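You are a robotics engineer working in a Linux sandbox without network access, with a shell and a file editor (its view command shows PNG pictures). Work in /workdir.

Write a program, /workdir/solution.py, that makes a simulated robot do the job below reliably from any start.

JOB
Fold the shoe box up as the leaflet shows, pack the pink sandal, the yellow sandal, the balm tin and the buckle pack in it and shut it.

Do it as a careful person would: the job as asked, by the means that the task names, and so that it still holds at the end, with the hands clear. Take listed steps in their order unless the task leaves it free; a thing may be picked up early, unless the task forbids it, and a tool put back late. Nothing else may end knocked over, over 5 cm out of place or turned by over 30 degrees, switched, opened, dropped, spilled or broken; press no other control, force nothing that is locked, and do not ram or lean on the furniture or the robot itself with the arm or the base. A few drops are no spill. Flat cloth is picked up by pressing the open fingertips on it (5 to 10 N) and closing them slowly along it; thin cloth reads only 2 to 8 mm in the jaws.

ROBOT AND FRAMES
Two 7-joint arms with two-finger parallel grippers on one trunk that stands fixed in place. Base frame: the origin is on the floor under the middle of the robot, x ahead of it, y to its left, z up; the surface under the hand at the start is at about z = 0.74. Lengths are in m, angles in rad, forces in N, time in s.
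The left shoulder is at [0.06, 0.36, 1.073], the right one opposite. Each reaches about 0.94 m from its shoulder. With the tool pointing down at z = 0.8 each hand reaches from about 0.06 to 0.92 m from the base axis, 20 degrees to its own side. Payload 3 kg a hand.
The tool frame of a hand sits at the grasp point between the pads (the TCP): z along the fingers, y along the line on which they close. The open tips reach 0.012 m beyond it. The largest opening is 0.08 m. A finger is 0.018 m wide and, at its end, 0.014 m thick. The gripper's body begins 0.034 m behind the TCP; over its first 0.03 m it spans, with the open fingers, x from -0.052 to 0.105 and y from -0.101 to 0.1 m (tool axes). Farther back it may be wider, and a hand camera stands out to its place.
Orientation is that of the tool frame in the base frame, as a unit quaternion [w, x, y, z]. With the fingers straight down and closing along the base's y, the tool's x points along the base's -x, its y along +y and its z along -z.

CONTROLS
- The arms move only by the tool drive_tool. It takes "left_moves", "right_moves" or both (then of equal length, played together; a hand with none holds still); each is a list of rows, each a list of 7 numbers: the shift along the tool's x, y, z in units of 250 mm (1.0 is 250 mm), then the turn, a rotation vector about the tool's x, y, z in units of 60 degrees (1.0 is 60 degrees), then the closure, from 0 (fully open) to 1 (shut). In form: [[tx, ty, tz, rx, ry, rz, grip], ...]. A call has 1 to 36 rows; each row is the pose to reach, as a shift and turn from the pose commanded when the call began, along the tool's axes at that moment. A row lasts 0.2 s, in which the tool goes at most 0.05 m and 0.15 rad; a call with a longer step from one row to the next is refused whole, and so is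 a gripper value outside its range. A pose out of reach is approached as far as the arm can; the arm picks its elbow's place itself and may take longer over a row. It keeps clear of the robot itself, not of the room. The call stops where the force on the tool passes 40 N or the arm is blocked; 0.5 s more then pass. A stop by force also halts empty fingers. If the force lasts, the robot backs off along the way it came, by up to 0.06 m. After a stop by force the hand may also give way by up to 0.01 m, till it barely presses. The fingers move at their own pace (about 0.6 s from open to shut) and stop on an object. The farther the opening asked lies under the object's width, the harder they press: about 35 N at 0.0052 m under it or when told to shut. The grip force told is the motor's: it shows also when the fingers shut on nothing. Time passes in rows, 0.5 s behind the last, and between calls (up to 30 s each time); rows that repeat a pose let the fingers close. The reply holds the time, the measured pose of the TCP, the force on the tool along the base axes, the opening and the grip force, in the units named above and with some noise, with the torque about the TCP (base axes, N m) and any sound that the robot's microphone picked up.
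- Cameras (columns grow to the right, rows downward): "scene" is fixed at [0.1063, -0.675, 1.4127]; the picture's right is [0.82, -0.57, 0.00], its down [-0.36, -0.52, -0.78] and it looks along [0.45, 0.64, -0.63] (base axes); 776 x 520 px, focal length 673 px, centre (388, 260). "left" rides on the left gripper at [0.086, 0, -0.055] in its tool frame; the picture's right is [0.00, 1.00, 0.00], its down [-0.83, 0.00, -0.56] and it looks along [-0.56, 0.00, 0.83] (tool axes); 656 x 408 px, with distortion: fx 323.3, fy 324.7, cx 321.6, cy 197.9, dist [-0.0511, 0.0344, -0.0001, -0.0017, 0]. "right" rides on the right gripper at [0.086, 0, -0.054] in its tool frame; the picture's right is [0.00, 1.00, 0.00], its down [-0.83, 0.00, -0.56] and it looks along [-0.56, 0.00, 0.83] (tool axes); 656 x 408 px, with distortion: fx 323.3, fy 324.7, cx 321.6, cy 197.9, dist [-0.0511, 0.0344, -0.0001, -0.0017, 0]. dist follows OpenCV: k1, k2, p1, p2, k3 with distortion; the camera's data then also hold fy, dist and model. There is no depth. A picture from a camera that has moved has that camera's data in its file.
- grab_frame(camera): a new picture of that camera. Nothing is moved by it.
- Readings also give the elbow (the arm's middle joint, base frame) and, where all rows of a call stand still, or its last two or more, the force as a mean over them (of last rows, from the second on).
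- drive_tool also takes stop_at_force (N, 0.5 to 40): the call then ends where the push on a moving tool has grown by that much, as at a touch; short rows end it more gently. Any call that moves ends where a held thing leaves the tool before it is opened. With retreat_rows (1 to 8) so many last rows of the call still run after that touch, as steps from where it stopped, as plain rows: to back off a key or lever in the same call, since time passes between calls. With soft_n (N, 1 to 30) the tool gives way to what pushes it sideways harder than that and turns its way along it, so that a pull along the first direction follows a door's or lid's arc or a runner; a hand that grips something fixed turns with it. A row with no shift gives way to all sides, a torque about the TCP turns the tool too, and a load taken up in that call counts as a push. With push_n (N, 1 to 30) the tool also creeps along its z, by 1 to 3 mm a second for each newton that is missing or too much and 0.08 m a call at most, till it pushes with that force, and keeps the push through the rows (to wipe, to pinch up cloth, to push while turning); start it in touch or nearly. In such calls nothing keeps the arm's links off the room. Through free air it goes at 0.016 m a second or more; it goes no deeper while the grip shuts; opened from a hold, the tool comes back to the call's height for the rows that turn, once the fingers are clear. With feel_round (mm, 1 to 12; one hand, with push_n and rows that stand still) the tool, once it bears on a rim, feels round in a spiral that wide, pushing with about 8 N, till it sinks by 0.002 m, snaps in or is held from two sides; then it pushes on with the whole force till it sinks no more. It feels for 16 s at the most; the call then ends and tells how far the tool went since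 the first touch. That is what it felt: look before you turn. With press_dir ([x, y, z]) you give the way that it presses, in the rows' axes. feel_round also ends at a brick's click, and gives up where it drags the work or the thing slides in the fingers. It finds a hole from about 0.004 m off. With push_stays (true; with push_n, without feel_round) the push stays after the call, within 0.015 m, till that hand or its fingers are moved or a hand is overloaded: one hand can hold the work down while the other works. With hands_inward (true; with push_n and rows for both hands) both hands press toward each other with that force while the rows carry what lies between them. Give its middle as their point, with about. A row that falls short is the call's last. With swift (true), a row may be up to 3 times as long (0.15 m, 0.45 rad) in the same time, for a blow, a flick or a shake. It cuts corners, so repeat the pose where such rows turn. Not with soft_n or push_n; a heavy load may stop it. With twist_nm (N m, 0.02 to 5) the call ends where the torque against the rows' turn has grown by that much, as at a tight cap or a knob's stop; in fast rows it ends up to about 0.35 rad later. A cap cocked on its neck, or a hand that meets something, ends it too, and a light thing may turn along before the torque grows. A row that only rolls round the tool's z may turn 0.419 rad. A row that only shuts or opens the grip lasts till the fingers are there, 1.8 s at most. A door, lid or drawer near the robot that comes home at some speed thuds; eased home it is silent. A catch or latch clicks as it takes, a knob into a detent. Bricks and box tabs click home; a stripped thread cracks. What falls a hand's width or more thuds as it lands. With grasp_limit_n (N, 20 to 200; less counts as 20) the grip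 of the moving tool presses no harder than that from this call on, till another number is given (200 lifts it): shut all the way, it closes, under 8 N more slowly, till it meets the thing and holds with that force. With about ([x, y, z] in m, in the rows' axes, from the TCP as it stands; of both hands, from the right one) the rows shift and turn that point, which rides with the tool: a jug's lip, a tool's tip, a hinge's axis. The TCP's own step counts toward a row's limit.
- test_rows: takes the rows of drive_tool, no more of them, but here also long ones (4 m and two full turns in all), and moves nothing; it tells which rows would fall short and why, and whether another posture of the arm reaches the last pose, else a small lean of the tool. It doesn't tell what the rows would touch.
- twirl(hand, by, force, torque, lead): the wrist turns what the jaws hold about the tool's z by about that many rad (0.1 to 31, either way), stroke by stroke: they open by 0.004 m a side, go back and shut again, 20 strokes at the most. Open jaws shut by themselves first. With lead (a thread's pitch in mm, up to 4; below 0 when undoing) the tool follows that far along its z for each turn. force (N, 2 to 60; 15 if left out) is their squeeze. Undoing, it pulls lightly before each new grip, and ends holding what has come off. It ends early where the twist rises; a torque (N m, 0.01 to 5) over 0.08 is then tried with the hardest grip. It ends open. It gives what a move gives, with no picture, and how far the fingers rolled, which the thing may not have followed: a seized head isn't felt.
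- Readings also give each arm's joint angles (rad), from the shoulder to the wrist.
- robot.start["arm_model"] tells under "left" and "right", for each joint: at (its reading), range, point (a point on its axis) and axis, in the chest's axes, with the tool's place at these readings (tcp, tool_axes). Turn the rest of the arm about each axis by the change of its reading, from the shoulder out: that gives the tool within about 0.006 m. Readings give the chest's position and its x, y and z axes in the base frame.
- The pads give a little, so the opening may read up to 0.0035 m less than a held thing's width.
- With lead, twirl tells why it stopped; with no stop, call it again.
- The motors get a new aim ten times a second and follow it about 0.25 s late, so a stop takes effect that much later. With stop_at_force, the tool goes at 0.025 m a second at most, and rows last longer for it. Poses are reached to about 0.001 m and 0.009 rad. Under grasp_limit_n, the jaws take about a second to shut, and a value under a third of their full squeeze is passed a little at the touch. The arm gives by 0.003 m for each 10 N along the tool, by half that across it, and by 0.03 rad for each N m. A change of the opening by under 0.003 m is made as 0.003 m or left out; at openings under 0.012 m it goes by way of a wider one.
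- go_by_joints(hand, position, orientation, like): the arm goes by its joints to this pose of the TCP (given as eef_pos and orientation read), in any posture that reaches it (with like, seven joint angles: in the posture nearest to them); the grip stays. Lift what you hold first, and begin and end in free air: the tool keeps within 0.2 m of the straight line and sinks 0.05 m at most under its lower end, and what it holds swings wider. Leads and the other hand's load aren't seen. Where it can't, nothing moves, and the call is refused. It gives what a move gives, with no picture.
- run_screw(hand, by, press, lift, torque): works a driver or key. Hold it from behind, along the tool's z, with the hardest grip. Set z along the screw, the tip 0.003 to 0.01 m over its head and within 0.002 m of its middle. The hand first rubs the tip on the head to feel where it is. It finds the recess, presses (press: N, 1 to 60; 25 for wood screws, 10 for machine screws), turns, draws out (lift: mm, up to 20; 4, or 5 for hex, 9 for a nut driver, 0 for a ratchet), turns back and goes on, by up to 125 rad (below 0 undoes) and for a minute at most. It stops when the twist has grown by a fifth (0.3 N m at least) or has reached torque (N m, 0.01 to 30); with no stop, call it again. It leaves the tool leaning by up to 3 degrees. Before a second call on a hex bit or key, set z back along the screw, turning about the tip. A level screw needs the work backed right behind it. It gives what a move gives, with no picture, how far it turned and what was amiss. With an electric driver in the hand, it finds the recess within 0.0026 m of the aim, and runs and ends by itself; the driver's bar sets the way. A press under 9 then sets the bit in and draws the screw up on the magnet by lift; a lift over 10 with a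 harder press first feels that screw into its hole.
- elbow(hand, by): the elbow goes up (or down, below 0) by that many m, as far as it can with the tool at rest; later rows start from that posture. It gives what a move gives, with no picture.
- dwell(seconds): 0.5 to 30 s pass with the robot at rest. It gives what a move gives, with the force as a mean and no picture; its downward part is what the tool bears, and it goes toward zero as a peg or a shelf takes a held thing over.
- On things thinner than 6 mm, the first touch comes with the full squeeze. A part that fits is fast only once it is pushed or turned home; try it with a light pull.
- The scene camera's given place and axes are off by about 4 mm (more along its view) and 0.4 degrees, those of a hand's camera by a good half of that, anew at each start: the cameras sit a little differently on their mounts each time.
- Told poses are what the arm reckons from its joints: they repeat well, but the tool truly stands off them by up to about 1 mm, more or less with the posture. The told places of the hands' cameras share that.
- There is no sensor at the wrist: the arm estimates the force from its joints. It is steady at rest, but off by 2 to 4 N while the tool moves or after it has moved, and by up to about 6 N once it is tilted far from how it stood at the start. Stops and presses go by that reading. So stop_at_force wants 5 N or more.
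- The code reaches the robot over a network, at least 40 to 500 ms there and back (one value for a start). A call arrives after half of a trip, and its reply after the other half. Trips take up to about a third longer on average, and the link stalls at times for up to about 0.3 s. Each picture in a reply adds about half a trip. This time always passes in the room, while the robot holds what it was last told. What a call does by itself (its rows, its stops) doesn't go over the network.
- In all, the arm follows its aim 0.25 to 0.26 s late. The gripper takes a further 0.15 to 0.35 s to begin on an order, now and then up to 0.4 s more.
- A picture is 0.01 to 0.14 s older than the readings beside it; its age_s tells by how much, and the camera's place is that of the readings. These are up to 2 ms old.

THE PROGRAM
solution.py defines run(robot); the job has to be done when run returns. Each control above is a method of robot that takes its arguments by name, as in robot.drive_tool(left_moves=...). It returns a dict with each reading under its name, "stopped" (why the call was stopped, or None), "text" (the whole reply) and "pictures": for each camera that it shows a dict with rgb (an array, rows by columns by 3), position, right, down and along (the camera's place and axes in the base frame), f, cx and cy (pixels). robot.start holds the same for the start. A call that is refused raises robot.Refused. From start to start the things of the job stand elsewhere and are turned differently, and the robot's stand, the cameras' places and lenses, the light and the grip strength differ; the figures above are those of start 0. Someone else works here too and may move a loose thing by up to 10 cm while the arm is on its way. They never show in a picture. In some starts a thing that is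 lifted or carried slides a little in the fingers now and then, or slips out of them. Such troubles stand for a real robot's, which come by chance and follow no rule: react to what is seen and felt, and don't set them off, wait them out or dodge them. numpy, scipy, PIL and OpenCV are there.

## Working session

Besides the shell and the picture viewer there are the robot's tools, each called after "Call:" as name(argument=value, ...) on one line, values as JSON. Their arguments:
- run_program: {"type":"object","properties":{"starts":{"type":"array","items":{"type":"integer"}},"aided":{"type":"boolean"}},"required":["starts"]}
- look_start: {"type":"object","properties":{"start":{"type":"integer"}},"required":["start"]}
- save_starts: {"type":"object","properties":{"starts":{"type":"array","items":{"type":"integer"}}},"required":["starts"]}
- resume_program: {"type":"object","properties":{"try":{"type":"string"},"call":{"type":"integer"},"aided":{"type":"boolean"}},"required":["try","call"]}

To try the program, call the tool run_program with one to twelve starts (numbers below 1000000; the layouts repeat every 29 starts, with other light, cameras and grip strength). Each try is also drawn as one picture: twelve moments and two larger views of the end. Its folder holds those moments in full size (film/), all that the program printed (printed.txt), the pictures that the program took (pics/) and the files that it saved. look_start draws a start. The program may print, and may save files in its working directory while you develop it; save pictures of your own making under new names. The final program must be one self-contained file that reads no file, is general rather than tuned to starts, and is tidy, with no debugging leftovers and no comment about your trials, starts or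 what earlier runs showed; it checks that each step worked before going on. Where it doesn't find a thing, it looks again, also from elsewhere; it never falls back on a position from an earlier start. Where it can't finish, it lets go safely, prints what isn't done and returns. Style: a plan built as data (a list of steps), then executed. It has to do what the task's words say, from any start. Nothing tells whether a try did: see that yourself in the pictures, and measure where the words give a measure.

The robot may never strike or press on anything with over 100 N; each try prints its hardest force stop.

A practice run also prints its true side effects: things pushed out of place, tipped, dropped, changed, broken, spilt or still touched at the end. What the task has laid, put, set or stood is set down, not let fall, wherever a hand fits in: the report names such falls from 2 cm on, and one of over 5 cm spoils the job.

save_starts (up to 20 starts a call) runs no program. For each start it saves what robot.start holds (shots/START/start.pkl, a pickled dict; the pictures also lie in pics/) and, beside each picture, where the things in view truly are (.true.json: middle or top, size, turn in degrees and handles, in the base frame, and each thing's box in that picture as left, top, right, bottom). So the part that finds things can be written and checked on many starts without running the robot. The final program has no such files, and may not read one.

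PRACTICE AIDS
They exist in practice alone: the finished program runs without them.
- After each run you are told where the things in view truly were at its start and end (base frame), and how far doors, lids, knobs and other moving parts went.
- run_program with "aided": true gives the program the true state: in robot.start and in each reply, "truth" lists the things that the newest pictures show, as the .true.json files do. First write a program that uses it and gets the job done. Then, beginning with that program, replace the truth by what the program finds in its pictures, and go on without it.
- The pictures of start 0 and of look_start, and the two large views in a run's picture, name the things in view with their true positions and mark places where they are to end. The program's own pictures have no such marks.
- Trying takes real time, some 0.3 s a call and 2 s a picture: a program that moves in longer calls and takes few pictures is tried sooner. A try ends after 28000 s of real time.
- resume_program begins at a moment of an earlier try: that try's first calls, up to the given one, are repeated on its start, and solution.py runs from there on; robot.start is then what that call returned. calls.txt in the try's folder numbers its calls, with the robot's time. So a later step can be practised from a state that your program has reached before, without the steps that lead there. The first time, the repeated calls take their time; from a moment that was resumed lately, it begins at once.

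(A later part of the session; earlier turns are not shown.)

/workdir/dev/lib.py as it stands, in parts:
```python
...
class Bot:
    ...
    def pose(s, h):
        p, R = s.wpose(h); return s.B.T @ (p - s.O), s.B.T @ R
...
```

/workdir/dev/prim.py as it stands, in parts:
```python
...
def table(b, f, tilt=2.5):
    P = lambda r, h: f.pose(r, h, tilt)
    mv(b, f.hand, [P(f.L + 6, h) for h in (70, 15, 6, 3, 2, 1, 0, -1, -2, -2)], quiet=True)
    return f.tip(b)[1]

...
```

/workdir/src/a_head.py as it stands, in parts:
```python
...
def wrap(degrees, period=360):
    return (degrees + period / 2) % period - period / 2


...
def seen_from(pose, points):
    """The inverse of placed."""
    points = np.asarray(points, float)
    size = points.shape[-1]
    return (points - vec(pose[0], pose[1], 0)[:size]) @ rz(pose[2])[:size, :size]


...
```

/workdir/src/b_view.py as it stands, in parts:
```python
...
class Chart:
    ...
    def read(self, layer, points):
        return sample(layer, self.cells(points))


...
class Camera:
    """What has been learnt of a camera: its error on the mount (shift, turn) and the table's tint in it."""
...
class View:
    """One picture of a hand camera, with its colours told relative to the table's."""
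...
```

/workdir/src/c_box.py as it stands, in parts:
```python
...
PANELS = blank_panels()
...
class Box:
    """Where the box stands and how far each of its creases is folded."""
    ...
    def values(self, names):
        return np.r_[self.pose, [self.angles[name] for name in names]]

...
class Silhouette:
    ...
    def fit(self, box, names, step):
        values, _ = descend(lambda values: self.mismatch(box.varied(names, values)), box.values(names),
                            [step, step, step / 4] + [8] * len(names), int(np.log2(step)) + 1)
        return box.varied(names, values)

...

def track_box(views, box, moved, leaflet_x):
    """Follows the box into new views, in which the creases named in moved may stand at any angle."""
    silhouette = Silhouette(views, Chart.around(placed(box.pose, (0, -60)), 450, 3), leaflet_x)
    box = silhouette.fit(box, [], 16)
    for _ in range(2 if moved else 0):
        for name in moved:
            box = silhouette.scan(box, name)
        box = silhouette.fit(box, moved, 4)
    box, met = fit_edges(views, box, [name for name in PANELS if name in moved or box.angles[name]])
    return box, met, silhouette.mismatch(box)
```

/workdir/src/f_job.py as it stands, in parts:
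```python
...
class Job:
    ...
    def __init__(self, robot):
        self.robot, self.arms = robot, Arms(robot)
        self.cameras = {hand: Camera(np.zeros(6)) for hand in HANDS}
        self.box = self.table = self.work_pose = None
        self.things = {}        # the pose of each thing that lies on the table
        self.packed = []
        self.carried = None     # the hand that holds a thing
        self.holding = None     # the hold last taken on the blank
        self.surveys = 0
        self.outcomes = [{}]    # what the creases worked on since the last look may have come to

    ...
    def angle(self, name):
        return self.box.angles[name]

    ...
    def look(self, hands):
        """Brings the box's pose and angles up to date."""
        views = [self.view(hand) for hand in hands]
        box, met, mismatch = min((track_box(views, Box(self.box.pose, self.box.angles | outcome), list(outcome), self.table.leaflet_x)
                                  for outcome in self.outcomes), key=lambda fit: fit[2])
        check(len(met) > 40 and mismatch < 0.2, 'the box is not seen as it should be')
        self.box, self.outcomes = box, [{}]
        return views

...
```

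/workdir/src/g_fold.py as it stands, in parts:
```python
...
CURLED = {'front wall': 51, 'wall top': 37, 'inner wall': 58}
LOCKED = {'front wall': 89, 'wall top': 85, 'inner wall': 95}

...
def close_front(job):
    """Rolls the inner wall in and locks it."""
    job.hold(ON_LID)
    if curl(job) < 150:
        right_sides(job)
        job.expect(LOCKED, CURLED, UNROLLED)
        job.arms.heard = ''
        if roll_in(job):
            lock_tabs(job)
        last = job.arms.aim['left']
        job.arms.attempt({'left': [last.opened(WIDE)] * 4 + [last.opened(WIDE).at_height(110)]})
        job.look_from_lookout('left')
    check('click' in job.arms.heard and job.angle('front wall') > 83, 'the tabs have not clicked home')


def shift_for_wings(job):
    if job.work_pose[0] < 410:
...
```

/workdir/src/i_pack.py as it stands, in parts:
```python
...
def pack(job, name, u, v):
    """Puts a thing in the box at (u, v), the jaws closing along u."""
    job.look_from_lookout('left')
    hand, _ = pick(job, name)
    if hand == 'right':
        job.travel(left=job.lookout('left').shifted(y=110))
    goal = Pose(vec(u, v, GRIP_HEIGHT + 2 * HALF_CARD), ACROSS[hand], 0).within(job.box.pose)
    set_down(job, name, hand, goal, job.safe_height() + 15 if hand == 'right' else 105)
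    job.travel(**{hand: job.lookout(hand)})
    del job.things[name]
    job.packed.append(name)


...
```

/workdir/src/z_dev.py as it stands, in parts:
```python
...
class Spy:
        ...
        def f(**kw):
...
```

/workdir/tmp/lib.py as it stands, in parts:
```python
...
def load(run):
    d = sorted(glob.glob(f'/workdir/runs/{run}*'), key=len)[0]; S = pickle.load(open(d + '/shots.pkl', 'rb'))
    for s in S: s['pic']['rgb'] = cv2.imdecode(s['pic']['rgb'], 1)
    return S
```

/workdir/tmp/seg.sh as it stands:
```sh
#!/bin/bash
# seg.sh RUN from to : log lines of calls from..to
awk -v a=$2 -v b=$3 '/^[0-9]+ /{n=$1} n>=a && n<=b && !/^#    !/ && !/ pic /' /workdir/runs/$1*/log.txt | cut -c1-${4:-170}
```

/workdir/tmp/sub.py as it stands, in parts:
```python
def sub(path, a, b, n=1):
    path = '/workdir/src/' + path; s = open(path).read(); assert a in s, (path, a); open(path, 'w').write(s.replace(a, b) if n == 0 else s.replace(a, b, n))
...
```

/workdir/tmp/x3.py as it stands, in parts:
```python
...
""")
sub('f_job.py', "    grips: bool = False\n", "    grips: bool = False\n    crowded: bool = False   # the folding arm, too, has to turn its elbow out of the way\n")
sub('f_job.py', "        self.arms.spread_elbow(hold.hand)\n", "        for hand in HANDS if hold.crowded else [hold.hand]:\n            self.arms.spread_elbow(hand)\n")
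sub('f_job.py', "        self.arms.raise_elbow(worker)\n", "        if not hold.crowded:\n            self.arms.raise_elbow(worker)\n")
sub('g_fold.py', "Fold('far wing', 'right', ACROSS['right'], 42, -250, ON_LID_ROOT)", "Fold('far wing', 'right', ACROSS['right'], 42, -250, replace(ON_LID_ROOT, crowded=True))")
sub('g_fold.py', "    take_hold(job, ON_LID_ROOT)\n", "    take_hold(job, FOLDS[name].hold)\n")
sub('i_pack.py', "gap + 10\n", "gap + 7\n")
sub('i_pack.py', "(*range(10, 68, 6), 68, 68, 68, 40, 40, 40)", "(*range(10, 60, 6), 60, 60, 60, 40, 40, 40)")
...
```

```bash
cd /workdir && sed -n '/^26 @/,$p' runs/081_start13/notes.txt | cut -c1-200; tmp/seg.sh 081_start13 559 640 150 | grep -v -E "travel|withdraw" | head -70
```

```text
26 @559 1065s shut the lid
   561 look88 d[-0.   0.3] 0.0 err [ 0.3 -1.8] -0.6
   581 look89 d[ -1.9 -16.8] 0.9 err [-0.  -1.7] 0.3 bw=59(50) lid=34(43) fla=79(60)
>> shut the lid: the lid has sprung open
   584 look91 d[0.  0.2] 0.0 err [ 0.  -1.5] 0.3 fla=79(60)
   604 look92 d[ -0.7 -17.2] 0.4 err [ 0.1 -1.7] -0.3 bw=57(51) lid=40(45) fla=16(63)
>> shut the lid: the lid has sprung open
   609 look94 d[0.6 1.5] 0.1 err [ 0.7 -0.2] -0.3 fla=16(63)
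   629 look95 d[0.5 1.7] 0.0 err [ 0.8 -1.5] -0.2 bw=89 lid=88(90) fla=85(89)
END
559 1065s pack:1527 | l [-1.3 269.4 231.6] F[0.3 1. 0.3] g79.6 | r [0.3 -280.5 231.3] F[1.3 0.7 1.1] g79.9
# 26 @559 1065s shut the lid
560 1067s shut_lid:1359 | l [0.3 159.6 231.3] F[-0.1 0.6 1.2] g79.6 | r [0.2 -280.6 231.4] F[0.7 -0.3 0.2] g79.9
#    561 look88 d[-0.   0.3] 0.0 err [ 0.3 -1.8] -0.6
562 1072s shut_lid:1367 | l [1.2 113.2 86.5] F[-0.2 0.1 2.3] g59.8 | r [0.9 -324.3 140.3] F[-0.9 -2.2 -1.3] g60.5
563 1073s shut_lid:1368 | l [0.1 97.7 42.5] F[-0.1 0.5 1.1] g59.8 | r [0.7 -324.2 140.5] F[-0.9 -1.9 0.6] g60.5
564 1076s shut_lid:1369 | l [0.3 97.4 42.6] F[0.7 -0.9 1.3] g59.8 | r [-1.2 -99. 130.7] F[-0.4 -3.5 2.2] g60.5
565 1079s shut_lid:1371 | l [0.8 99.1 42.6] F[1.3 2.6 1.3] g59.8 | r [-0.4 -75.5 73. ] F[0.4 -6.8 1.9] g60.2
566 1081s shut_lid:1373 | l [-0.2 154.3 146.3] F[0. 0.5 2.2] g59.8 | r [-1.1 -73.7 74. ] F[-0.9 -3.7 0.5] g60.5
567 1082s shut_lid:1374 | l [-0.2 154. 145.7] F[-0.5 0.3 2. ] g59.8 | r [-1.2 -66. 71.5] F[-0.6 -3.1 4.2] g60.9
568 1086s shut_lid:1377 | l [0.7 90.4 121.2] F[1.6 2.1 5.6] g59.8 | r [-1.4 -65.5 70.2] F[0.6 -1.6 0.6] g60.5
569 1087s shut_lid:1377 | l [0.9 83. 105. ] F[1. 4.4 4.8] g59.8 | r [-1.2 -66.8 69.8] F[0.3 -4.1 2. ] g60.9
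570 1088s shut_lid:1377 | l [0. 74.1 101.1] F[0.8 5.6 5.4] g59.8 | r [-0.8 -67.8 70.1] F[-0.1 -5.9 1.3] g61.5
571 1089s shut_lid:1382 | l [1. 76.6 90.8] F[-1.3 5.4 4. ] g59.8 | r [-0.2 -64.3 69.5] F[0.3 -5.4 1.8] g60.9
572 1090s shut_lid:1382 | l [0.4 76.7 81.6] F[0.8 5.2 2.2] g59.8 | r [-0.1 -62.3 68.7] F[3.2 -7.6 0.9] g60.5
573 1091s shut_lid:1382 | l [1.2 77.6 78.3] F[1. 4.3 1.1] g59.8 | r [0.3 -60.3 67.8] F[-2. -7.1 5.7] g60.2
574 1093s shut_lid:1384 | l [-0.2 152.3 109.2] F[-0.4 -0.2 1.6] g59.8 | r [0.5 -59.3 67.4] F[0.1 -4.9 4.7] g60.5
575 1095s shut_lid:1386 | l [-0.6 152.2 109.4] F[-0.2 -0.4 1.9] g59.8 | r [2.1 -54.7 74.4] F[-4.4 -11.4 25. ] g59.8
576 1099s shut_lid:1387 | l [-0.6 152.2 109.4] F[-0.1 -0.4 1.8] g59.8 | r [2.3 -54.6 74.4] F[-3.5 -10.7 24.8] g59.8
577 1100s shut_lid:1389 | l [-0.2 151.9 109. ] F[-0.1 -0.3 2.3] g59.8 | r [-0.7 -145.6 119.7] F[0.5 -1.1 0.8] g60.5
578 1102s shut_lid:1391 | l [-0.4 151.7 250.3] F[-0.1 -0.1 0.7] g59.8 | r [-0.5 -145.4 250.8] F[0.7 -2.4 -0.1] g60.5
579 1105s shut_lid:1391 | l [-0.7 159.4 250.8] F[1.2 0.4 -0.2] g79.6 | r [-0.6 -280.4 251. ] F[1.2 -1. -1.2] g77.5
#    581 look89 d[ -1.9 -16.8] 0.9 err [-0.  -1.7] 0.3 bw=59(50) lid=34(43) fla=79(60)
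# >> shut the lid: the lid has sprung open
583 1112s shut_lid:1359 | l [-0.6 159.6 243.2] F[0.5 0. 1.7] g79.6 | r [-0.3 -279.9 242.5] F[1.7 -1.1 0.5] g77.5
#    584 look91 d[0.  0.2] 0.0 err [ 0.  -1.5] 0.3 fla=79(60)
585 1117s shut_lid:1367 | l [-0.1 113. 87. ] F[0.6 0. 1.8] g59.8 | r [-0.1 -233.4 103.7] F[0. -1.4 1.8] g59.5
586 1118s shut_lid:1368 | l [0.9 97.5 42.2] F[-0.8 1.4 2.2] g59.8 | r [-0.5 -233.2 103.4] F[-0.4 -2.2 1.4] g59.5
587 1121s shut_lid:1369 | l [0.4 97.4 42.4] F[-1.1 1. 1.6] g59.8 | r [-1.5 -113.1 73.6] F[0.3 -3.3 -0.7] g59.5
588 1122s shut_lid:1371 | l [0.6 98. 42.3] F[-1. 2.8 1.6] g59.8 | r [-1.5 -73.8 73.5] F[1.4 -4.8 -0.2] g59.8
589 1124s shut_lid:1373 | l [-0.5 153.6 145. ] F[-0.2 0.4 1.3] g59.8 | r [-0.6 -73.2 73.6] F[-1. -3.8 3.2] g59.5
590 1126s shut_lid:1374 | l [-0.4 153.7 145.4] F[0. -0.5 1.9] g59.8 | r [-1.3 -65.8 70.9] F[1.1 -2. 2.3] g59.5
591 1129s shut_lid:1377 | l [0.1 91.8 117.2] F[0.1 -0.4 5. ] g59.5 | r [-1.4 -65.9 69.7] F[1.6 -1.3 0.8] g59.5
592 1130s shut_lid:1377 | l [0.7 83.2 103.3] F[0.5 3.4 4.8] g59.8 | r [-1.1 -66.4 69.9] F[0.4 -2.4 0.5] g59.8
593 1131s shut_lid:1377 | l [0.9 73.5 100.9] F[0.3 4.7 3.8] g59.8 | r [-1.2 -66.6 70.1] F[0.4 -3.7 0.8] g59.8
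594 1132s shut_lid:1382 | l [0.9 76.4 89.4] F[-0.2 2.9 3.6] g59.8 | r [-0.7 -63.7 69.3] F[1.2 -6.7 1.6] g59.5
595 1133s shut_lid:1382 | l [0.9 75.9 81.6] F[0.4 3.4 1.9] g59.8 | r [-0.2 -62.1 68.6] F[0.1 -4.5 3.7] g59.5
596 1134s shut_lid:1382 | l [1.4 77.6 78.2] F[1.7 4.2 2.3] g59.8 | r [-0.3 -59.8 67.6] F[-0.3 -5.5 2.7] g59.2
597 1137s shut_lid:1384 | l [-0.1 152.2 109. ] F[1.2 1.7 1.1] g59.8 | r [-1.1 -59.1 66.6] F[0.8 -3.8 2.2] g59.5
598 1138s shut_lid:1386 | l [-0.6 152.1 109.4] F[1. 1.8 1.4] g59.8 | r [0.4 -53.8 74. ] F[-8.9 -9.1 26.3] g59.2
599 1142s shut_lid:1387 | l [-0.6 152.1 109.4] F[0.9 1.5 1.1] g59.8 | r [0.9 -53.6 74. ] F[-8. -8.8 26.2] g59.2
600 1143s shut_lid:1389 | l [0.1 152. 108.8] F[0.8 1.4 2. ] g59.8 | r [-1.6 -145.4 118.9] F[0.9 1.1 -1. ] g59.5
601 1145s shut_lid:1391 | l [-0.1 151.4 250.9] F[-0.1 -0.5 1.3] g59.8 | r [-0.9 -145.7 250.5] F[-0. -0.3 -1.8] g59.5
602 1148s shut_lid:1391 | l [-0.5 159.3 250.9] F[-0.7 -0.8 1. ] g79.6 | r [-0.4 -279.5 250.5] F[1. 0.2 -0.2] g77.5
#    604 look92 d[ -0.7 -17.2] 0.4 err [ 0.1 -1.7] -0.3 bw=57(51) lid=40(45) fla=16(63)
# >> shut the lid: the lid has sprung open
608 1159s shut_lid:1359 | l [-0. 159. 272.3] F[-0.1 0.5 0.1] g79.6 | r [-0.7 -279.6 272.5] F[0.4 0.6 0.9] g77.5
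#    609 look94 d[0.6 1.5] 0.1 err [ 0.7 -0.2] -0.3 fla=16(63)
610 1164s shut_lid:1367 | l [0.1 113.6 88.2] F[0.3 0.2 0. ] g61.2 | r [-0.8 -233.1 103.8] F[-0.5 -3.7 0.6] g59.5
611 1166s shut_lid:1368 | l [0.4 97.9 42.2] F[0.3 1. 2.4] g61.2 | r [-1.1 -232.9 104.2] F[-0.5 -2.2 0.6] g59.5
612 1169s shut_lid:1369 | l [0.2 97.1 42.1] F[0.1 0.4 3. ] g61.2 | r [-0.5 -114.2 73.2] F[0.7 -2.1 2. ] g59.5
613 1170s shut_lid:1371 | l [0.4 97.7 42.1] F[0.1 1.7 2.9] g61.2 | r [-0.4 -75.2 73.1] F[-0. -6.3 0.3] g59.8
614 1173s shut_lid:1373 | l [-0.4 153.5 144. ] F[0.7 0.3 1.5] g61.2 | r [-0.6 -74.7 73.5] F[-1.2 -2.3 -0.2] g59.5
615 1174s shut_lid:1374 | l [-0.4 153.4 144.1] F[0.1 0.4 1.7] g61.2 | r [-0.5 -66.8 70. ] F[-0.8 -2.3 0.8] g59.5
616 1177s shut_lid:1377 | l [0.3 91.1 115.9] F[-0.4 -0.2 2.6] g61.2 | r [-0.4 -66.7 69.8] F[0.5 -2.4 0.4] g59.5
617 1178s shut_lid:1377 | l [0.9 81.5 104.3] F[-0.7 1.8 4.2] g61.5 | r [-0.4 -66.6 69.7] F[0.6 -2.8 0.8] g59.5
618 1179s shut_lid:1377 | l [1. 72.7 100.8] F[-0.4 3.8 2.9] g61.2 | r [-0.4 -67.7 69.9] F[0.1 -4.2 0.5] g59.5
619 1181s shut_lid:1382 | l [0.7 75.3 89.6] F[0.4 1.4 2.4] g61.2 | r [0.2 -64.5 69.1] F[0. -4. 3.7] g59.5
620 1182s shut_lid:1382 | l [0.6 75.9 80.7] F[-0.4 3.5 3.2] g61.2 | r [0.1 -62.8 67.7] F[0.7 -3.4 4.6] g59.5
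621 1183s shut_lid:1382 | l [0.6 77.7 75.8] F[-0.2 4.4 2.1] g61.2 | r [0.3 -60.5 65.9] F[0.4 -5.7 6.7] g59.5
622 1185s shut_lid:1384 | l [-0.5 151.8 107.8] F[0.2 -0.4 0.7] g61.2 | r [0. -60.4 64.6] F[0.7 -3.2 3.4] g59.5
623 1187s shut_lid:1386 | l [-0. 151.8 107.9] F[-0.1 -0.9 0.4] g61.2 | r [0.7 -55.9 62.1] F[-1.6 -3.9 8.4] g59.2
624 1191s shut_lid:1387 | l [-0. 151.6 107.8] F[-0.2 -0.7 0.1] g61.2 | r [0.7 -56. 62.1] F[0.2 -2.1 7.6] g59.5
625 1192s shut_lid:1389 | l [0. 151.2 107.7] F[0. 0.4 0.8] g61.2 | r [-0.1 -146.4 118.8] F[1.2 0.2 -1.8] g59.5
626 1194s shut_lid:1391 | l [-0.6 151.7 249.2] F[1.4 -0.9 1.3] g61.2 | r [-0.1 -147.2 249.3] F[0.4 -1.1 -1.7] g59.5
627 1198s shut_lid:1391 | l [0.4 159.3 251.1] F[0.2 0.7 0.4] g78.2 | r [0.4 -279.5 251.2] F[-0.3 -0.2 0.6] g77.5
#    629 look95 d[0.5 1.7] 0.0 err [ 0.8 -1.5] -0.2 bw=89 lid=88(90) fla=85(89)
# END
```

```bash
cd /workdir && for s in 10 13 27 14 5; do echo "== $s"; sed -n '/^18 @/,/^20 @/p' runs/081_start$s/notes.txt | grep -v -E "look[0-9]+ d\[[^]]*\] [-0-9.]+ err \[[^]]*\] [-0-9.]+$" | cut -c1-130; done; n=$(grep '^18 @' runs/081_start13/notes.txt | sed 's/18 @\([0-9]*\).*/\1/'); tmp/seg.sh 081_start13 $n $((n+34)) 150 | grep -v -E "^#" | sed 's/| l \[[^]]*\] F/| lF/'
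```

```text
== 10
18 @358 651s prise up the flap
   375 look55 d[-0.1 -1.4] -0.0 err [-0.8 -1.5] -0.3 fla=5(4)
   383 look56 d[ 0.2 -0.1] 0.0 err [-0.6 -1.6] -0.3 fla=15(14)
>> prise up the flap: the flap stays flat
   388 look57 d[ 0.2 -0.7] 0.0 err [-0.5 -1.3] -0.3 wt=89(80)
   404 look58 d[ 1.  -1.3] 0.2 err [-0.5 -0.6] -0.0 fla=19(19)
   413 look59 d[-0.4 -0.1] 0.0 err [-0.9 -1.7] 0.0 fla=23(22)
19 @415 753s fold the flap
   417 look60 d[ 0.2 -0.3] -0.0 err [-0.6 -1.1] 0.0 wt=89(80)
   425 look61 d[ 0.3 -1.1] 0.1 err [-0.4 -1.2] 0.1 fla=50(49)
20 @427 775s raise the back wall and the lid
== 13
18 @345 650s prise up the flap
   362 look52 d[ 0.  -0.2] -0.0 err [0.5 0.6] -0.7 fla=4(4)
   368 look53 d[ 0.2 -0.3] 0.0 err [0.7 0.3] -0.7 fla=4(4)
>> prise up the flap: the flap stays flat
   388 look55 d[-0.1 -0.8] -0.3 err [0.6 0.7] 0.0 fla=8(8)
   395 look56 d[-0.4  0.2] 0.0 err [0.2 0.9] 0.1 fla=14(13)
>> prise up the flap: the flap stays flat
   416 look58 d[-0.6 -0.6] -0.2 err [0.6 0.2] -0.1 fla=18(18)
   424 look59 d[0.3 0.1] 0.0 err [0.9 0.3] -0.1 fla=20(20)
19 @426 803s fold the flap
   436 look61 d[-0.3 -0.1] -0.1 err [0.7 1.3] -0.2 fla=51(50)
20 @438 826s raise the back wall and the lid
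== 27
18 @336 657s prise up the flap
   339 look48 d[0.3 0.4] -0.1 err [ 1.4 -0.4] -0.2 wt=65(81) iw=61(98)
   355 look49 d[-0.4 -0.8] 0.2 err [-0.  -0.1] -0.0 wt=65(81) iw=61(100) fla=3(4)
   363 look50 d[0.2 0.5] -0.0 err [ 0.2 -0.6] -0.1 wt=65(81) iw=61(100) fla=12(13)
>> prise up the flap: the flap stays flat
   368 look51 d[-0. -0.] -0.0 err [ 0.2 -0.6] -0.1 wt=65(80) iw=61(99)
   384 look52 d[ 0.8 -0.2] 0.3 err [1.  0.1] 0.2 wt=65(80) iw=61(100) fla=15(16)
   392 look53 d[-0.6 -0.1] 0.0 err [0.4 0. ] 0.3 wt=65(80) iw=61(100) fla=18(18)
19 @394 767s fold the flap
   396 look54 d[0.  0.1] -0.0 err [0.4 0.1] 0.3 wt=65(80) iw=61(99)
   404 look55 d[ 0.5 -0.4] -0.1 err [ 0.9 -0.3] 0.2 wt=65(80) iw=61(100) fla=49(49)
20 @406 790s raise the back wall and the lid
== 14
18 @364 696s prise up the flap
   382 look57 d[-0.1 -1.4] -0.2 err [ 0.2 -0.7] -0.7 fla=5(5)
   390 look58 d[-0.3 -0. ] 0.0 err [-0.1 -0.7] 0.3 fla=14(14)
>> prise up the flap: the flap stays flat
   414 look60 d[-0.  -1.6] -0.1 err [-0.4 -0.7] 0.2 fla=19(19)
   422 look61 d[0.1 0.2] -0.0 err [-0.3 -0.5] 0.2 fla=21(20)
19 @424 810s fold the flap
   434 look63 d[ 0.1 -1.2] 0.0 err [ 0.3 -0.7] 0.2 fla=50(49)
20 @436 833s raise the back wall and the lid
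== 5
18 @424 860s prise up the flap
   441 look62 d[ 0.6 -1.7] 0.4 err [-0.1 -0.9] -0.2 fla=4(3)
   449 look63 d[-0.3  0.1] 0.0 err [-0.5 -0.8] -0.2 fla=18(17)
19 @451 915s fold the flap
   464 look65 d[ 0.6 -0.9] 0.4 err [-0.5 -1. ] 0.3 fla=51(50)
20 @466 949s raise the back wall and the lid
346 652s hold:870 | lF[-0. -1.1 1.4] g70.0 | r [-0.8 -276.8 149.9] F[0.5 -1. -0.8] g79.9
347 656s hold:870 | lF[-0.5 -0.9 -0.2] g40.1 | r [-0.2 -279.8 150.1] F[2.5 -1.6 0.7] g79.9
349 659s hold:875 | lF[0.5 -0.7 1.1] g9.5 | r [0.4 -280.5 149.9] F[2.6 -1.6 0.5] g79.9
350 662s lift_edge:1066 | lF[0.7 -1.3 0. ] g9.5 | r [0.1 -291.8 83.6] F[1.5 -2.1 0.4] g79.9
351 665s lift_edge:1067 | lF[0.3 -1. 0.2] g9.5 | r [0.8 -291.8 14. ] F[0.1 -2.3 7.3] g79.9
352 668s lift_edge:1070 | lF[0.3 4.6 0.2] g9.5 | r [0.6 -283.2 14. ] F[-0.6 -11.4 5.6] g79.9
353 669s lift_edge:1074 | lF[-0.1 6.9 0. ] g9.5 | r [0.6 -281.7 13.8] F[1.4 -12. 3.4] g79.9
354 670s lift_edge:1074 | lF[-0.7 8.4 0.9] g9.5 | r [0.5 -280.7 14.3] F[2.5 -12.5 -0.7] g79.9
355 671s lift_edge:1074 | lF[-0.1 10.5 0.7] g9.5 | r [0.2 -279.9 15.9] F[3.1 -12.5 -0.1] g79.9
356 671s lift_edge:1074 | lF[0.1 9.9 0.6] g9.5 | r [0.4 -279. 17.1] F[2.8 -13.3 -0.9] g79.9
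357 672s lift_edge:1074 | lF[-0.3 11.1 0.7] g9.5 | r [1. -277.9 19.3] F[0.9 -12.8 2.3] g80.2
358 673s lift_edge:1076 | lF[0.2 11. 0.5] g9.5 | r [0.9 -275.2 24.6] F[2.6 -17.3 1.9] g79.9
359 675s lift_edge:1077 | lF[1.1 -0.9 -0.6] g9.5 | r [0.7 -292. 15.9] F[1.2 -0. -0.7] g79.9
360 676s prise:1090 | lF[0.6 -0.7 0.1] g9.5 | r [-0.5 -292.5 109.7] F[2.1 -1. 0.3] g79.9
361 680s prise:1090 | lF[0.9 -0.1 -0.3] g9.5 | r [-0.1 -279.8 150.5] F[2.3 -1.6 -0.7] g79.9
363 684s prise:1092 | lF[1. 0.7 -1.3] g9.5 | r [0.1 -291.6 84.7] F[0.7 -0.7 0.4] g79.9
364 687s prise:1094 | lF[-0.1 8.1 0.1] g9.5 | r [0.5 -281.2 14.3] F[0.7 -10.1 0.1] g79.9
365 691s prise:1099 | lF[-0.3 0.1 0.3] g9.5 | r [0.1 -289.4 25.7] F[2.7 0.3 0.2] g79.9
366 693s prise:1103 | lF[-0.2 0. 0.2] g9.5 | r [0.3 -290.3 109.8] F[1.8 -1.3 0. ] g79.9
367 696s prise:1103 | lF[0.1 0.2 0.3] g9.5 | r [-0.3 -280.1 150.1] F[2.2 -1.4 1. ] g79.9
369 699s let_go:888 | lF[0.1 -0. 0.2] g30.3 | r [-0.6 -279.8 150. ] F[2.5 -1.2 1.2] g79.9
370 700s let_go:889 | lF[0.4 -0.3 -0.4] g30.3 | r [-0.5 -280.1 149.8] F[0.6 0. 0.6] g79.9
371 703s withdraw:903 | lF[0.7 -0.1 -0.2] g79.9 | r [-0.6 -279.8 150. ] F[0.7 -1.7 0.5] g79.9
372 706s hold:870 | lF[0.4 0.4 0.9] g40.1 | r [-0.1 -279.8 150.2] F[1.7 -1.9 -1.2] g79.9
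374 709s hold:875 | lF[1.2 -0.1 1.3] g9.5 | r [-0. -279.9 150.1] F[2.2 -1.1 -0.4] g79.9
375 713s lift_edge:1066 | lF[1.8 0.4 0.1] g9.5 | r [0.4 -291.3 84.7] F[1.8 -0.3 1.1] g79.9
376 716s lift_edge:1067 | lF[1.7 0.3 -0.3] g9.5 | r [0.6 -291.7 14.2] F[0.5 -2.2 5.5] g79.9
377 719s lift_edge:1070 | lF[1.6 6.2 0.1] g9.5 | r [1.1 -282.6 14.2] F[0.5 -10.6 2.2] g79.9
378 720s bear_on_edge:1056 | lF[1.4 7.1 -0.1] g9.5 | r [1.1 -282.2 14.1] F[-0. -11.9 2.1] g79.9
379 720s lift_edge:1074 | lF[1.5 8.8 0.7] g9.5 | r [1.1 -280.8 14.1] F[1.5 -12.3 1.7] g79.9
```

```bash
cd /workdir && cat tmp/lib.py tmp/sub.py; python3 - <<'E'
import pickle,glob
for r in ('081_start10','081_start13','081_start14','081_start27','081_start5'):
    S=pickle.load(open(f'runs/{r}/shots.pkl','rb'))
    for i in (50,62,70):
        if i<len(S):
            T={t['name'].replace('shoe box ',''):t.get('now') for t in S[i]['truth']}
            print(r,i,{k:T.get(k) for k in ('front wall','wall top','inner wall','left side','right side','left front ear','right front ear','left back ear','right back ear','left lid wing','right lid wing')}.values())
E
```

```text
import glob, pickle, cv2, numpy as np, sys
S = {}
exec(''.join(open(p).read() for p in sorted(glob.glob('/workdir/src/[a-y]_*.py'))).replace('@dataclass', '@dataclass'), globals())
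np.set_printoptions(suppress=True, precision=1, linewidth=200)
def load(run):
    d = sorted(glob.glob(f'/workdir/runs/{run}*'), key=len)[0]; S = pickle.load(open(d + '/shots.pkl', 'rb'))
    for s in S: s['pic']['rgb'] = cv2.imdecode(s['pic']['rgb'], 1)
    return S
def sub(path, a, b, n=1):
    path = '/workdir/src/' + path; s = open(path).read(); assert a in s, (path, a); open(path, 'w').write(s.replace(a, b) if n == 0 else s.replace(a, b, n))
def cut(path, a, b, new):
    path = '/workdir/src/' + path; s = open(path).read(); i = s.index(a); j = s.index(b, i) if b else len(s); open(path, 'w').write(s[:i] + new + s[j:])
081_start10 50 dict_values([None, None, 98.7, 89.9, 91.5, None, None, 85.4, 88.5, 6.4, 95.9])
081_start10 62 dict_values([89.5, 80.2, 98.8, 89.9, 91.4, 89.6, 89.6, None, None, None, 95.9])
081_start10 70 dict_values([89.5, 80.2, 98.8, None, None, 89.6, 89.6, None, None, 99.4, 95.8])
081_start13 50 dict_values([None, None, 98.6, 89.9, 91.4, None, None, 87.6, 89.5, 99.3, 96.6])
081_start13 62 dict_values([89.5, 80.5, 98.5, 89.9, 91.4, 89.6, 89.6, None, None, None, 96.6])
081_start13 70 dict_values([89.5, 80.5, 98.6, None, 91.4, 89.6, 89.6, None, None, 99.2, 96.6])
081_start14 50 dict_values([None, None, 97.8, 90.0, 91.5, None, None, 88.0, 89.5, 0.1, 97.2])
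081_start14 62 dict_values([89.5, 82.0, 97.1, 90.0, 91.5, 89.6, 89.6, None, None, None, 97.2])
081_start14 70 dict_values([89.5, 82.0, 97.0, 89.9, 91.5, 89.6, 89.6, None, None, None, None])
081_start27 50 dict_values([89.7, 80.7, 99.8, 89.9, 91.4, 89.6, 89.6, 88.8, None, None, None])
081_start27 62 dict_values([89.5, 80.0, 99.0, 89.9, 91.4, 89.6, None, None, None, None, None])
081_start27 70 dict_values([89.5, 80.0, 99.0, 89.9, 91.4, 89.6, None, 88.9, None, 96.7, None])
081_start5 50 dict_values([None, None, 98.6, 91.5, 91.5, None, None, 88.5, 90.1, 0.1, 5.7])
081_start5 62 dict_values([89.7, 80.6, 99.9, 91.5, 91.5, 89.6, 89.6, None, 90.0, None, None])
081_start5 70 dict_values([89.5, 80.6, None, None, None, None, 89.6, 88.6, 90.0, 99.7, 97.7])
```

```bash
cd /workdir/tmp && cat > e1.py <<'E'
exec(open('sub.py').read())
sub('c_box.py', '''def track_box(views, box, moved, leaflet_x):
    """Follows the box into new views, in which the creases named in moved may stand at any angle."""''',
'''def track_box(views, box, moved, locked, leaflet_x):
    """Follows the box into new views; the creases named in moved may stand at any angle, those in locked stay."""''')
sub('c_box.py', "[name for name in PANELS if name in moved or box.angles[name]])", "[name for name in PANELS if (name in moved or box.angles[name]) and name not in locked])")
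sub('f_job.py', '''        box, met, mismatch = min((track_box(views, Box(self.box.pose, self.box.angles | outcome), list(outcome), self.table.leaflet_x)
                                  for outcome in self.outcomes), key=lambda fit: fit[2])
''', '''        fits = [track_box(views, Box(self.box.pose, self.box.angles | outcome), list(outcome), self.locked, self.table.leaflet_x)
                for outcome in self.outcomes]
        box, met, mismatch = min(fits, key=lambda fit: fit[2])
''')
sub('f_job.py', "        self.packed = []\n", "        self.locked = set()     # the creases that the tabs hold fast\n")
sub('i_pack.py', "    job.packed.append(name)\n", "")
sub('g_fold.py', "LOCKED = {'front wall': 89, 'wall top': 85, 'inner wall': 95}", "LOCKED = {'front wall': 89.5, 'wall top': 80.5, 'inner wall': 99}\nHELD_SQUARE = dict.fromkeys(('far side', 'near side', 'far front ear', 'near front ear'), 90)")
sub('g_fold.py', """'the tabs have not clicked home')
""", """'the tabs have not clicked home')
    job.box.angles |= LOCKED | HELD_SQUARE
    job.locked = {*LOCKED, *HELD_SQUARE}
""")
E
python3 e1.py; cat > t1.py <<'E'
exec(open('/workdir/tmp/lib.py').read())
from multiprocessing import Pool
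def one(run):
    S = load(run); st = pickle.load(open(f'/workdir/runs/{run}/states.pkl', 'rb')); out = []
    n0 = st['states'][13]['n']
    for L in st['looks']:
        if S[L['shots'][0]]['n'] < n0: continue
        t = [t for i in L['shots'] for t in S[i]['truth'] if t['name'] == 'shoe box']
        if not t: continue
        t = t[0]; views = [View(Camera(*L['cams'][S[i]['cam']]), S[i]['pic']) for i in L['shots']]; r = []
        for lock in (0, 1):
            ang = L['angles'] | (LOCKED | HELD_SQUARE if lock else {})
            fits = [track_box(views, Box(L['pose'], ang | o), list(o), {*LOCKED, *HELD_SQUARE} if lock else (), L['leaflet']) for o in L['outcomes']]
            b, met, mm = min(fits, key=lambda f: f[2])
            r += [*seen_from((*(np.array(t['centre'][:2]) * 1000), t['yaw'] - 180), b.pose[:2]), wrap(b.pose[2] - t['yaw'] + 180), len(met), mm * 100]
        out.append([S[L['shots'][0]]['cam'] == 'left', *r])
    return run, np.array(out)
with Pool(5) as p:
    for run, o in p.map(one, ['081_start10', '081_start13', '081_start14', '081_start27', '081_start5']):
        for c in (0, 1): print(run, 'left' if c else 'right', (o[:, 0] == c).sum(), o[o[:, 0] == c, 1:].mean(0), 'min met', o[o[:, 0] == c][:, [4, 9]].min(0), 'max mm', o[o[:, 0] == c][:, [5, 10]].max(0))
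E
nproc; time python3 t1.py
```

```text
2
081_start10 right 19 [ -0.8  -1.2  -0.1 226.5   0.9  -0.7  -1.2  -0.1 213.6   1. ] min met [166. 166.] max mm [1.7 1.8]
081_start10 left 9 [ -0.   -1.5  -0.  255.8   1.7  -0.1  -0.4  -0.  230.4   2.1] min met [206. 168.] max mm [3.7 5. ]
081_start13 right 22 [  0.5   0.7  -0.3 229.    1.    0.8   0.6  -0.4 224.2   1.1] min met [165. 165.] max mm [1.4 1.9]
081_start13 left 15 [  0.5  -1.7  -0.3 281.5   2.5   0.8  -1.   -0.3 282.3   2.7] min met [226. 219.] max mm [5.  4.7]
081_start14 right 19 [  0.3  -0.5  -0.2 221.    1.1   0.3  -0.5  -0.2 212.6   1.2] min met [165. 165.] max mm [1.7 1.9]
081_start14 left 10 [  0.8  -2.    0.  258.9   2.4   0.8  -0.7   0.  230.3   2.9] min met [221. 172.] max mm [5.5 5.4]
081_start27 right 19 [  0.6  -0.5  -0.  224.9   1.1   0.6  -0.5  -0.  210.5   1.3] min met [166. 166.] max mm [1.7 1.9]
081_start27 left 11 [  0.4  -2.    0.4 225.1   2.1   0.2  -0.5   0.5 213.8   2.6] min met [186. 170.] max mm [4.2 4.2]
081_start5 right 19 [ -0.6  -1.   -0.  214.8   0.8  -0.5  -1.   -0.  200.6   1. ] min met [165. 165.] max mm [1.4 1.7]
081_start5 left 8 [  0.3  -2.8   0.3 232.1   1.2   0.3  -1.6   0.4 160.6   1.8] min met [214. 148.] max mm [1.6 2.4]
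real	1m29.721s
user	2m46.948s
sys	0m0.914s
```

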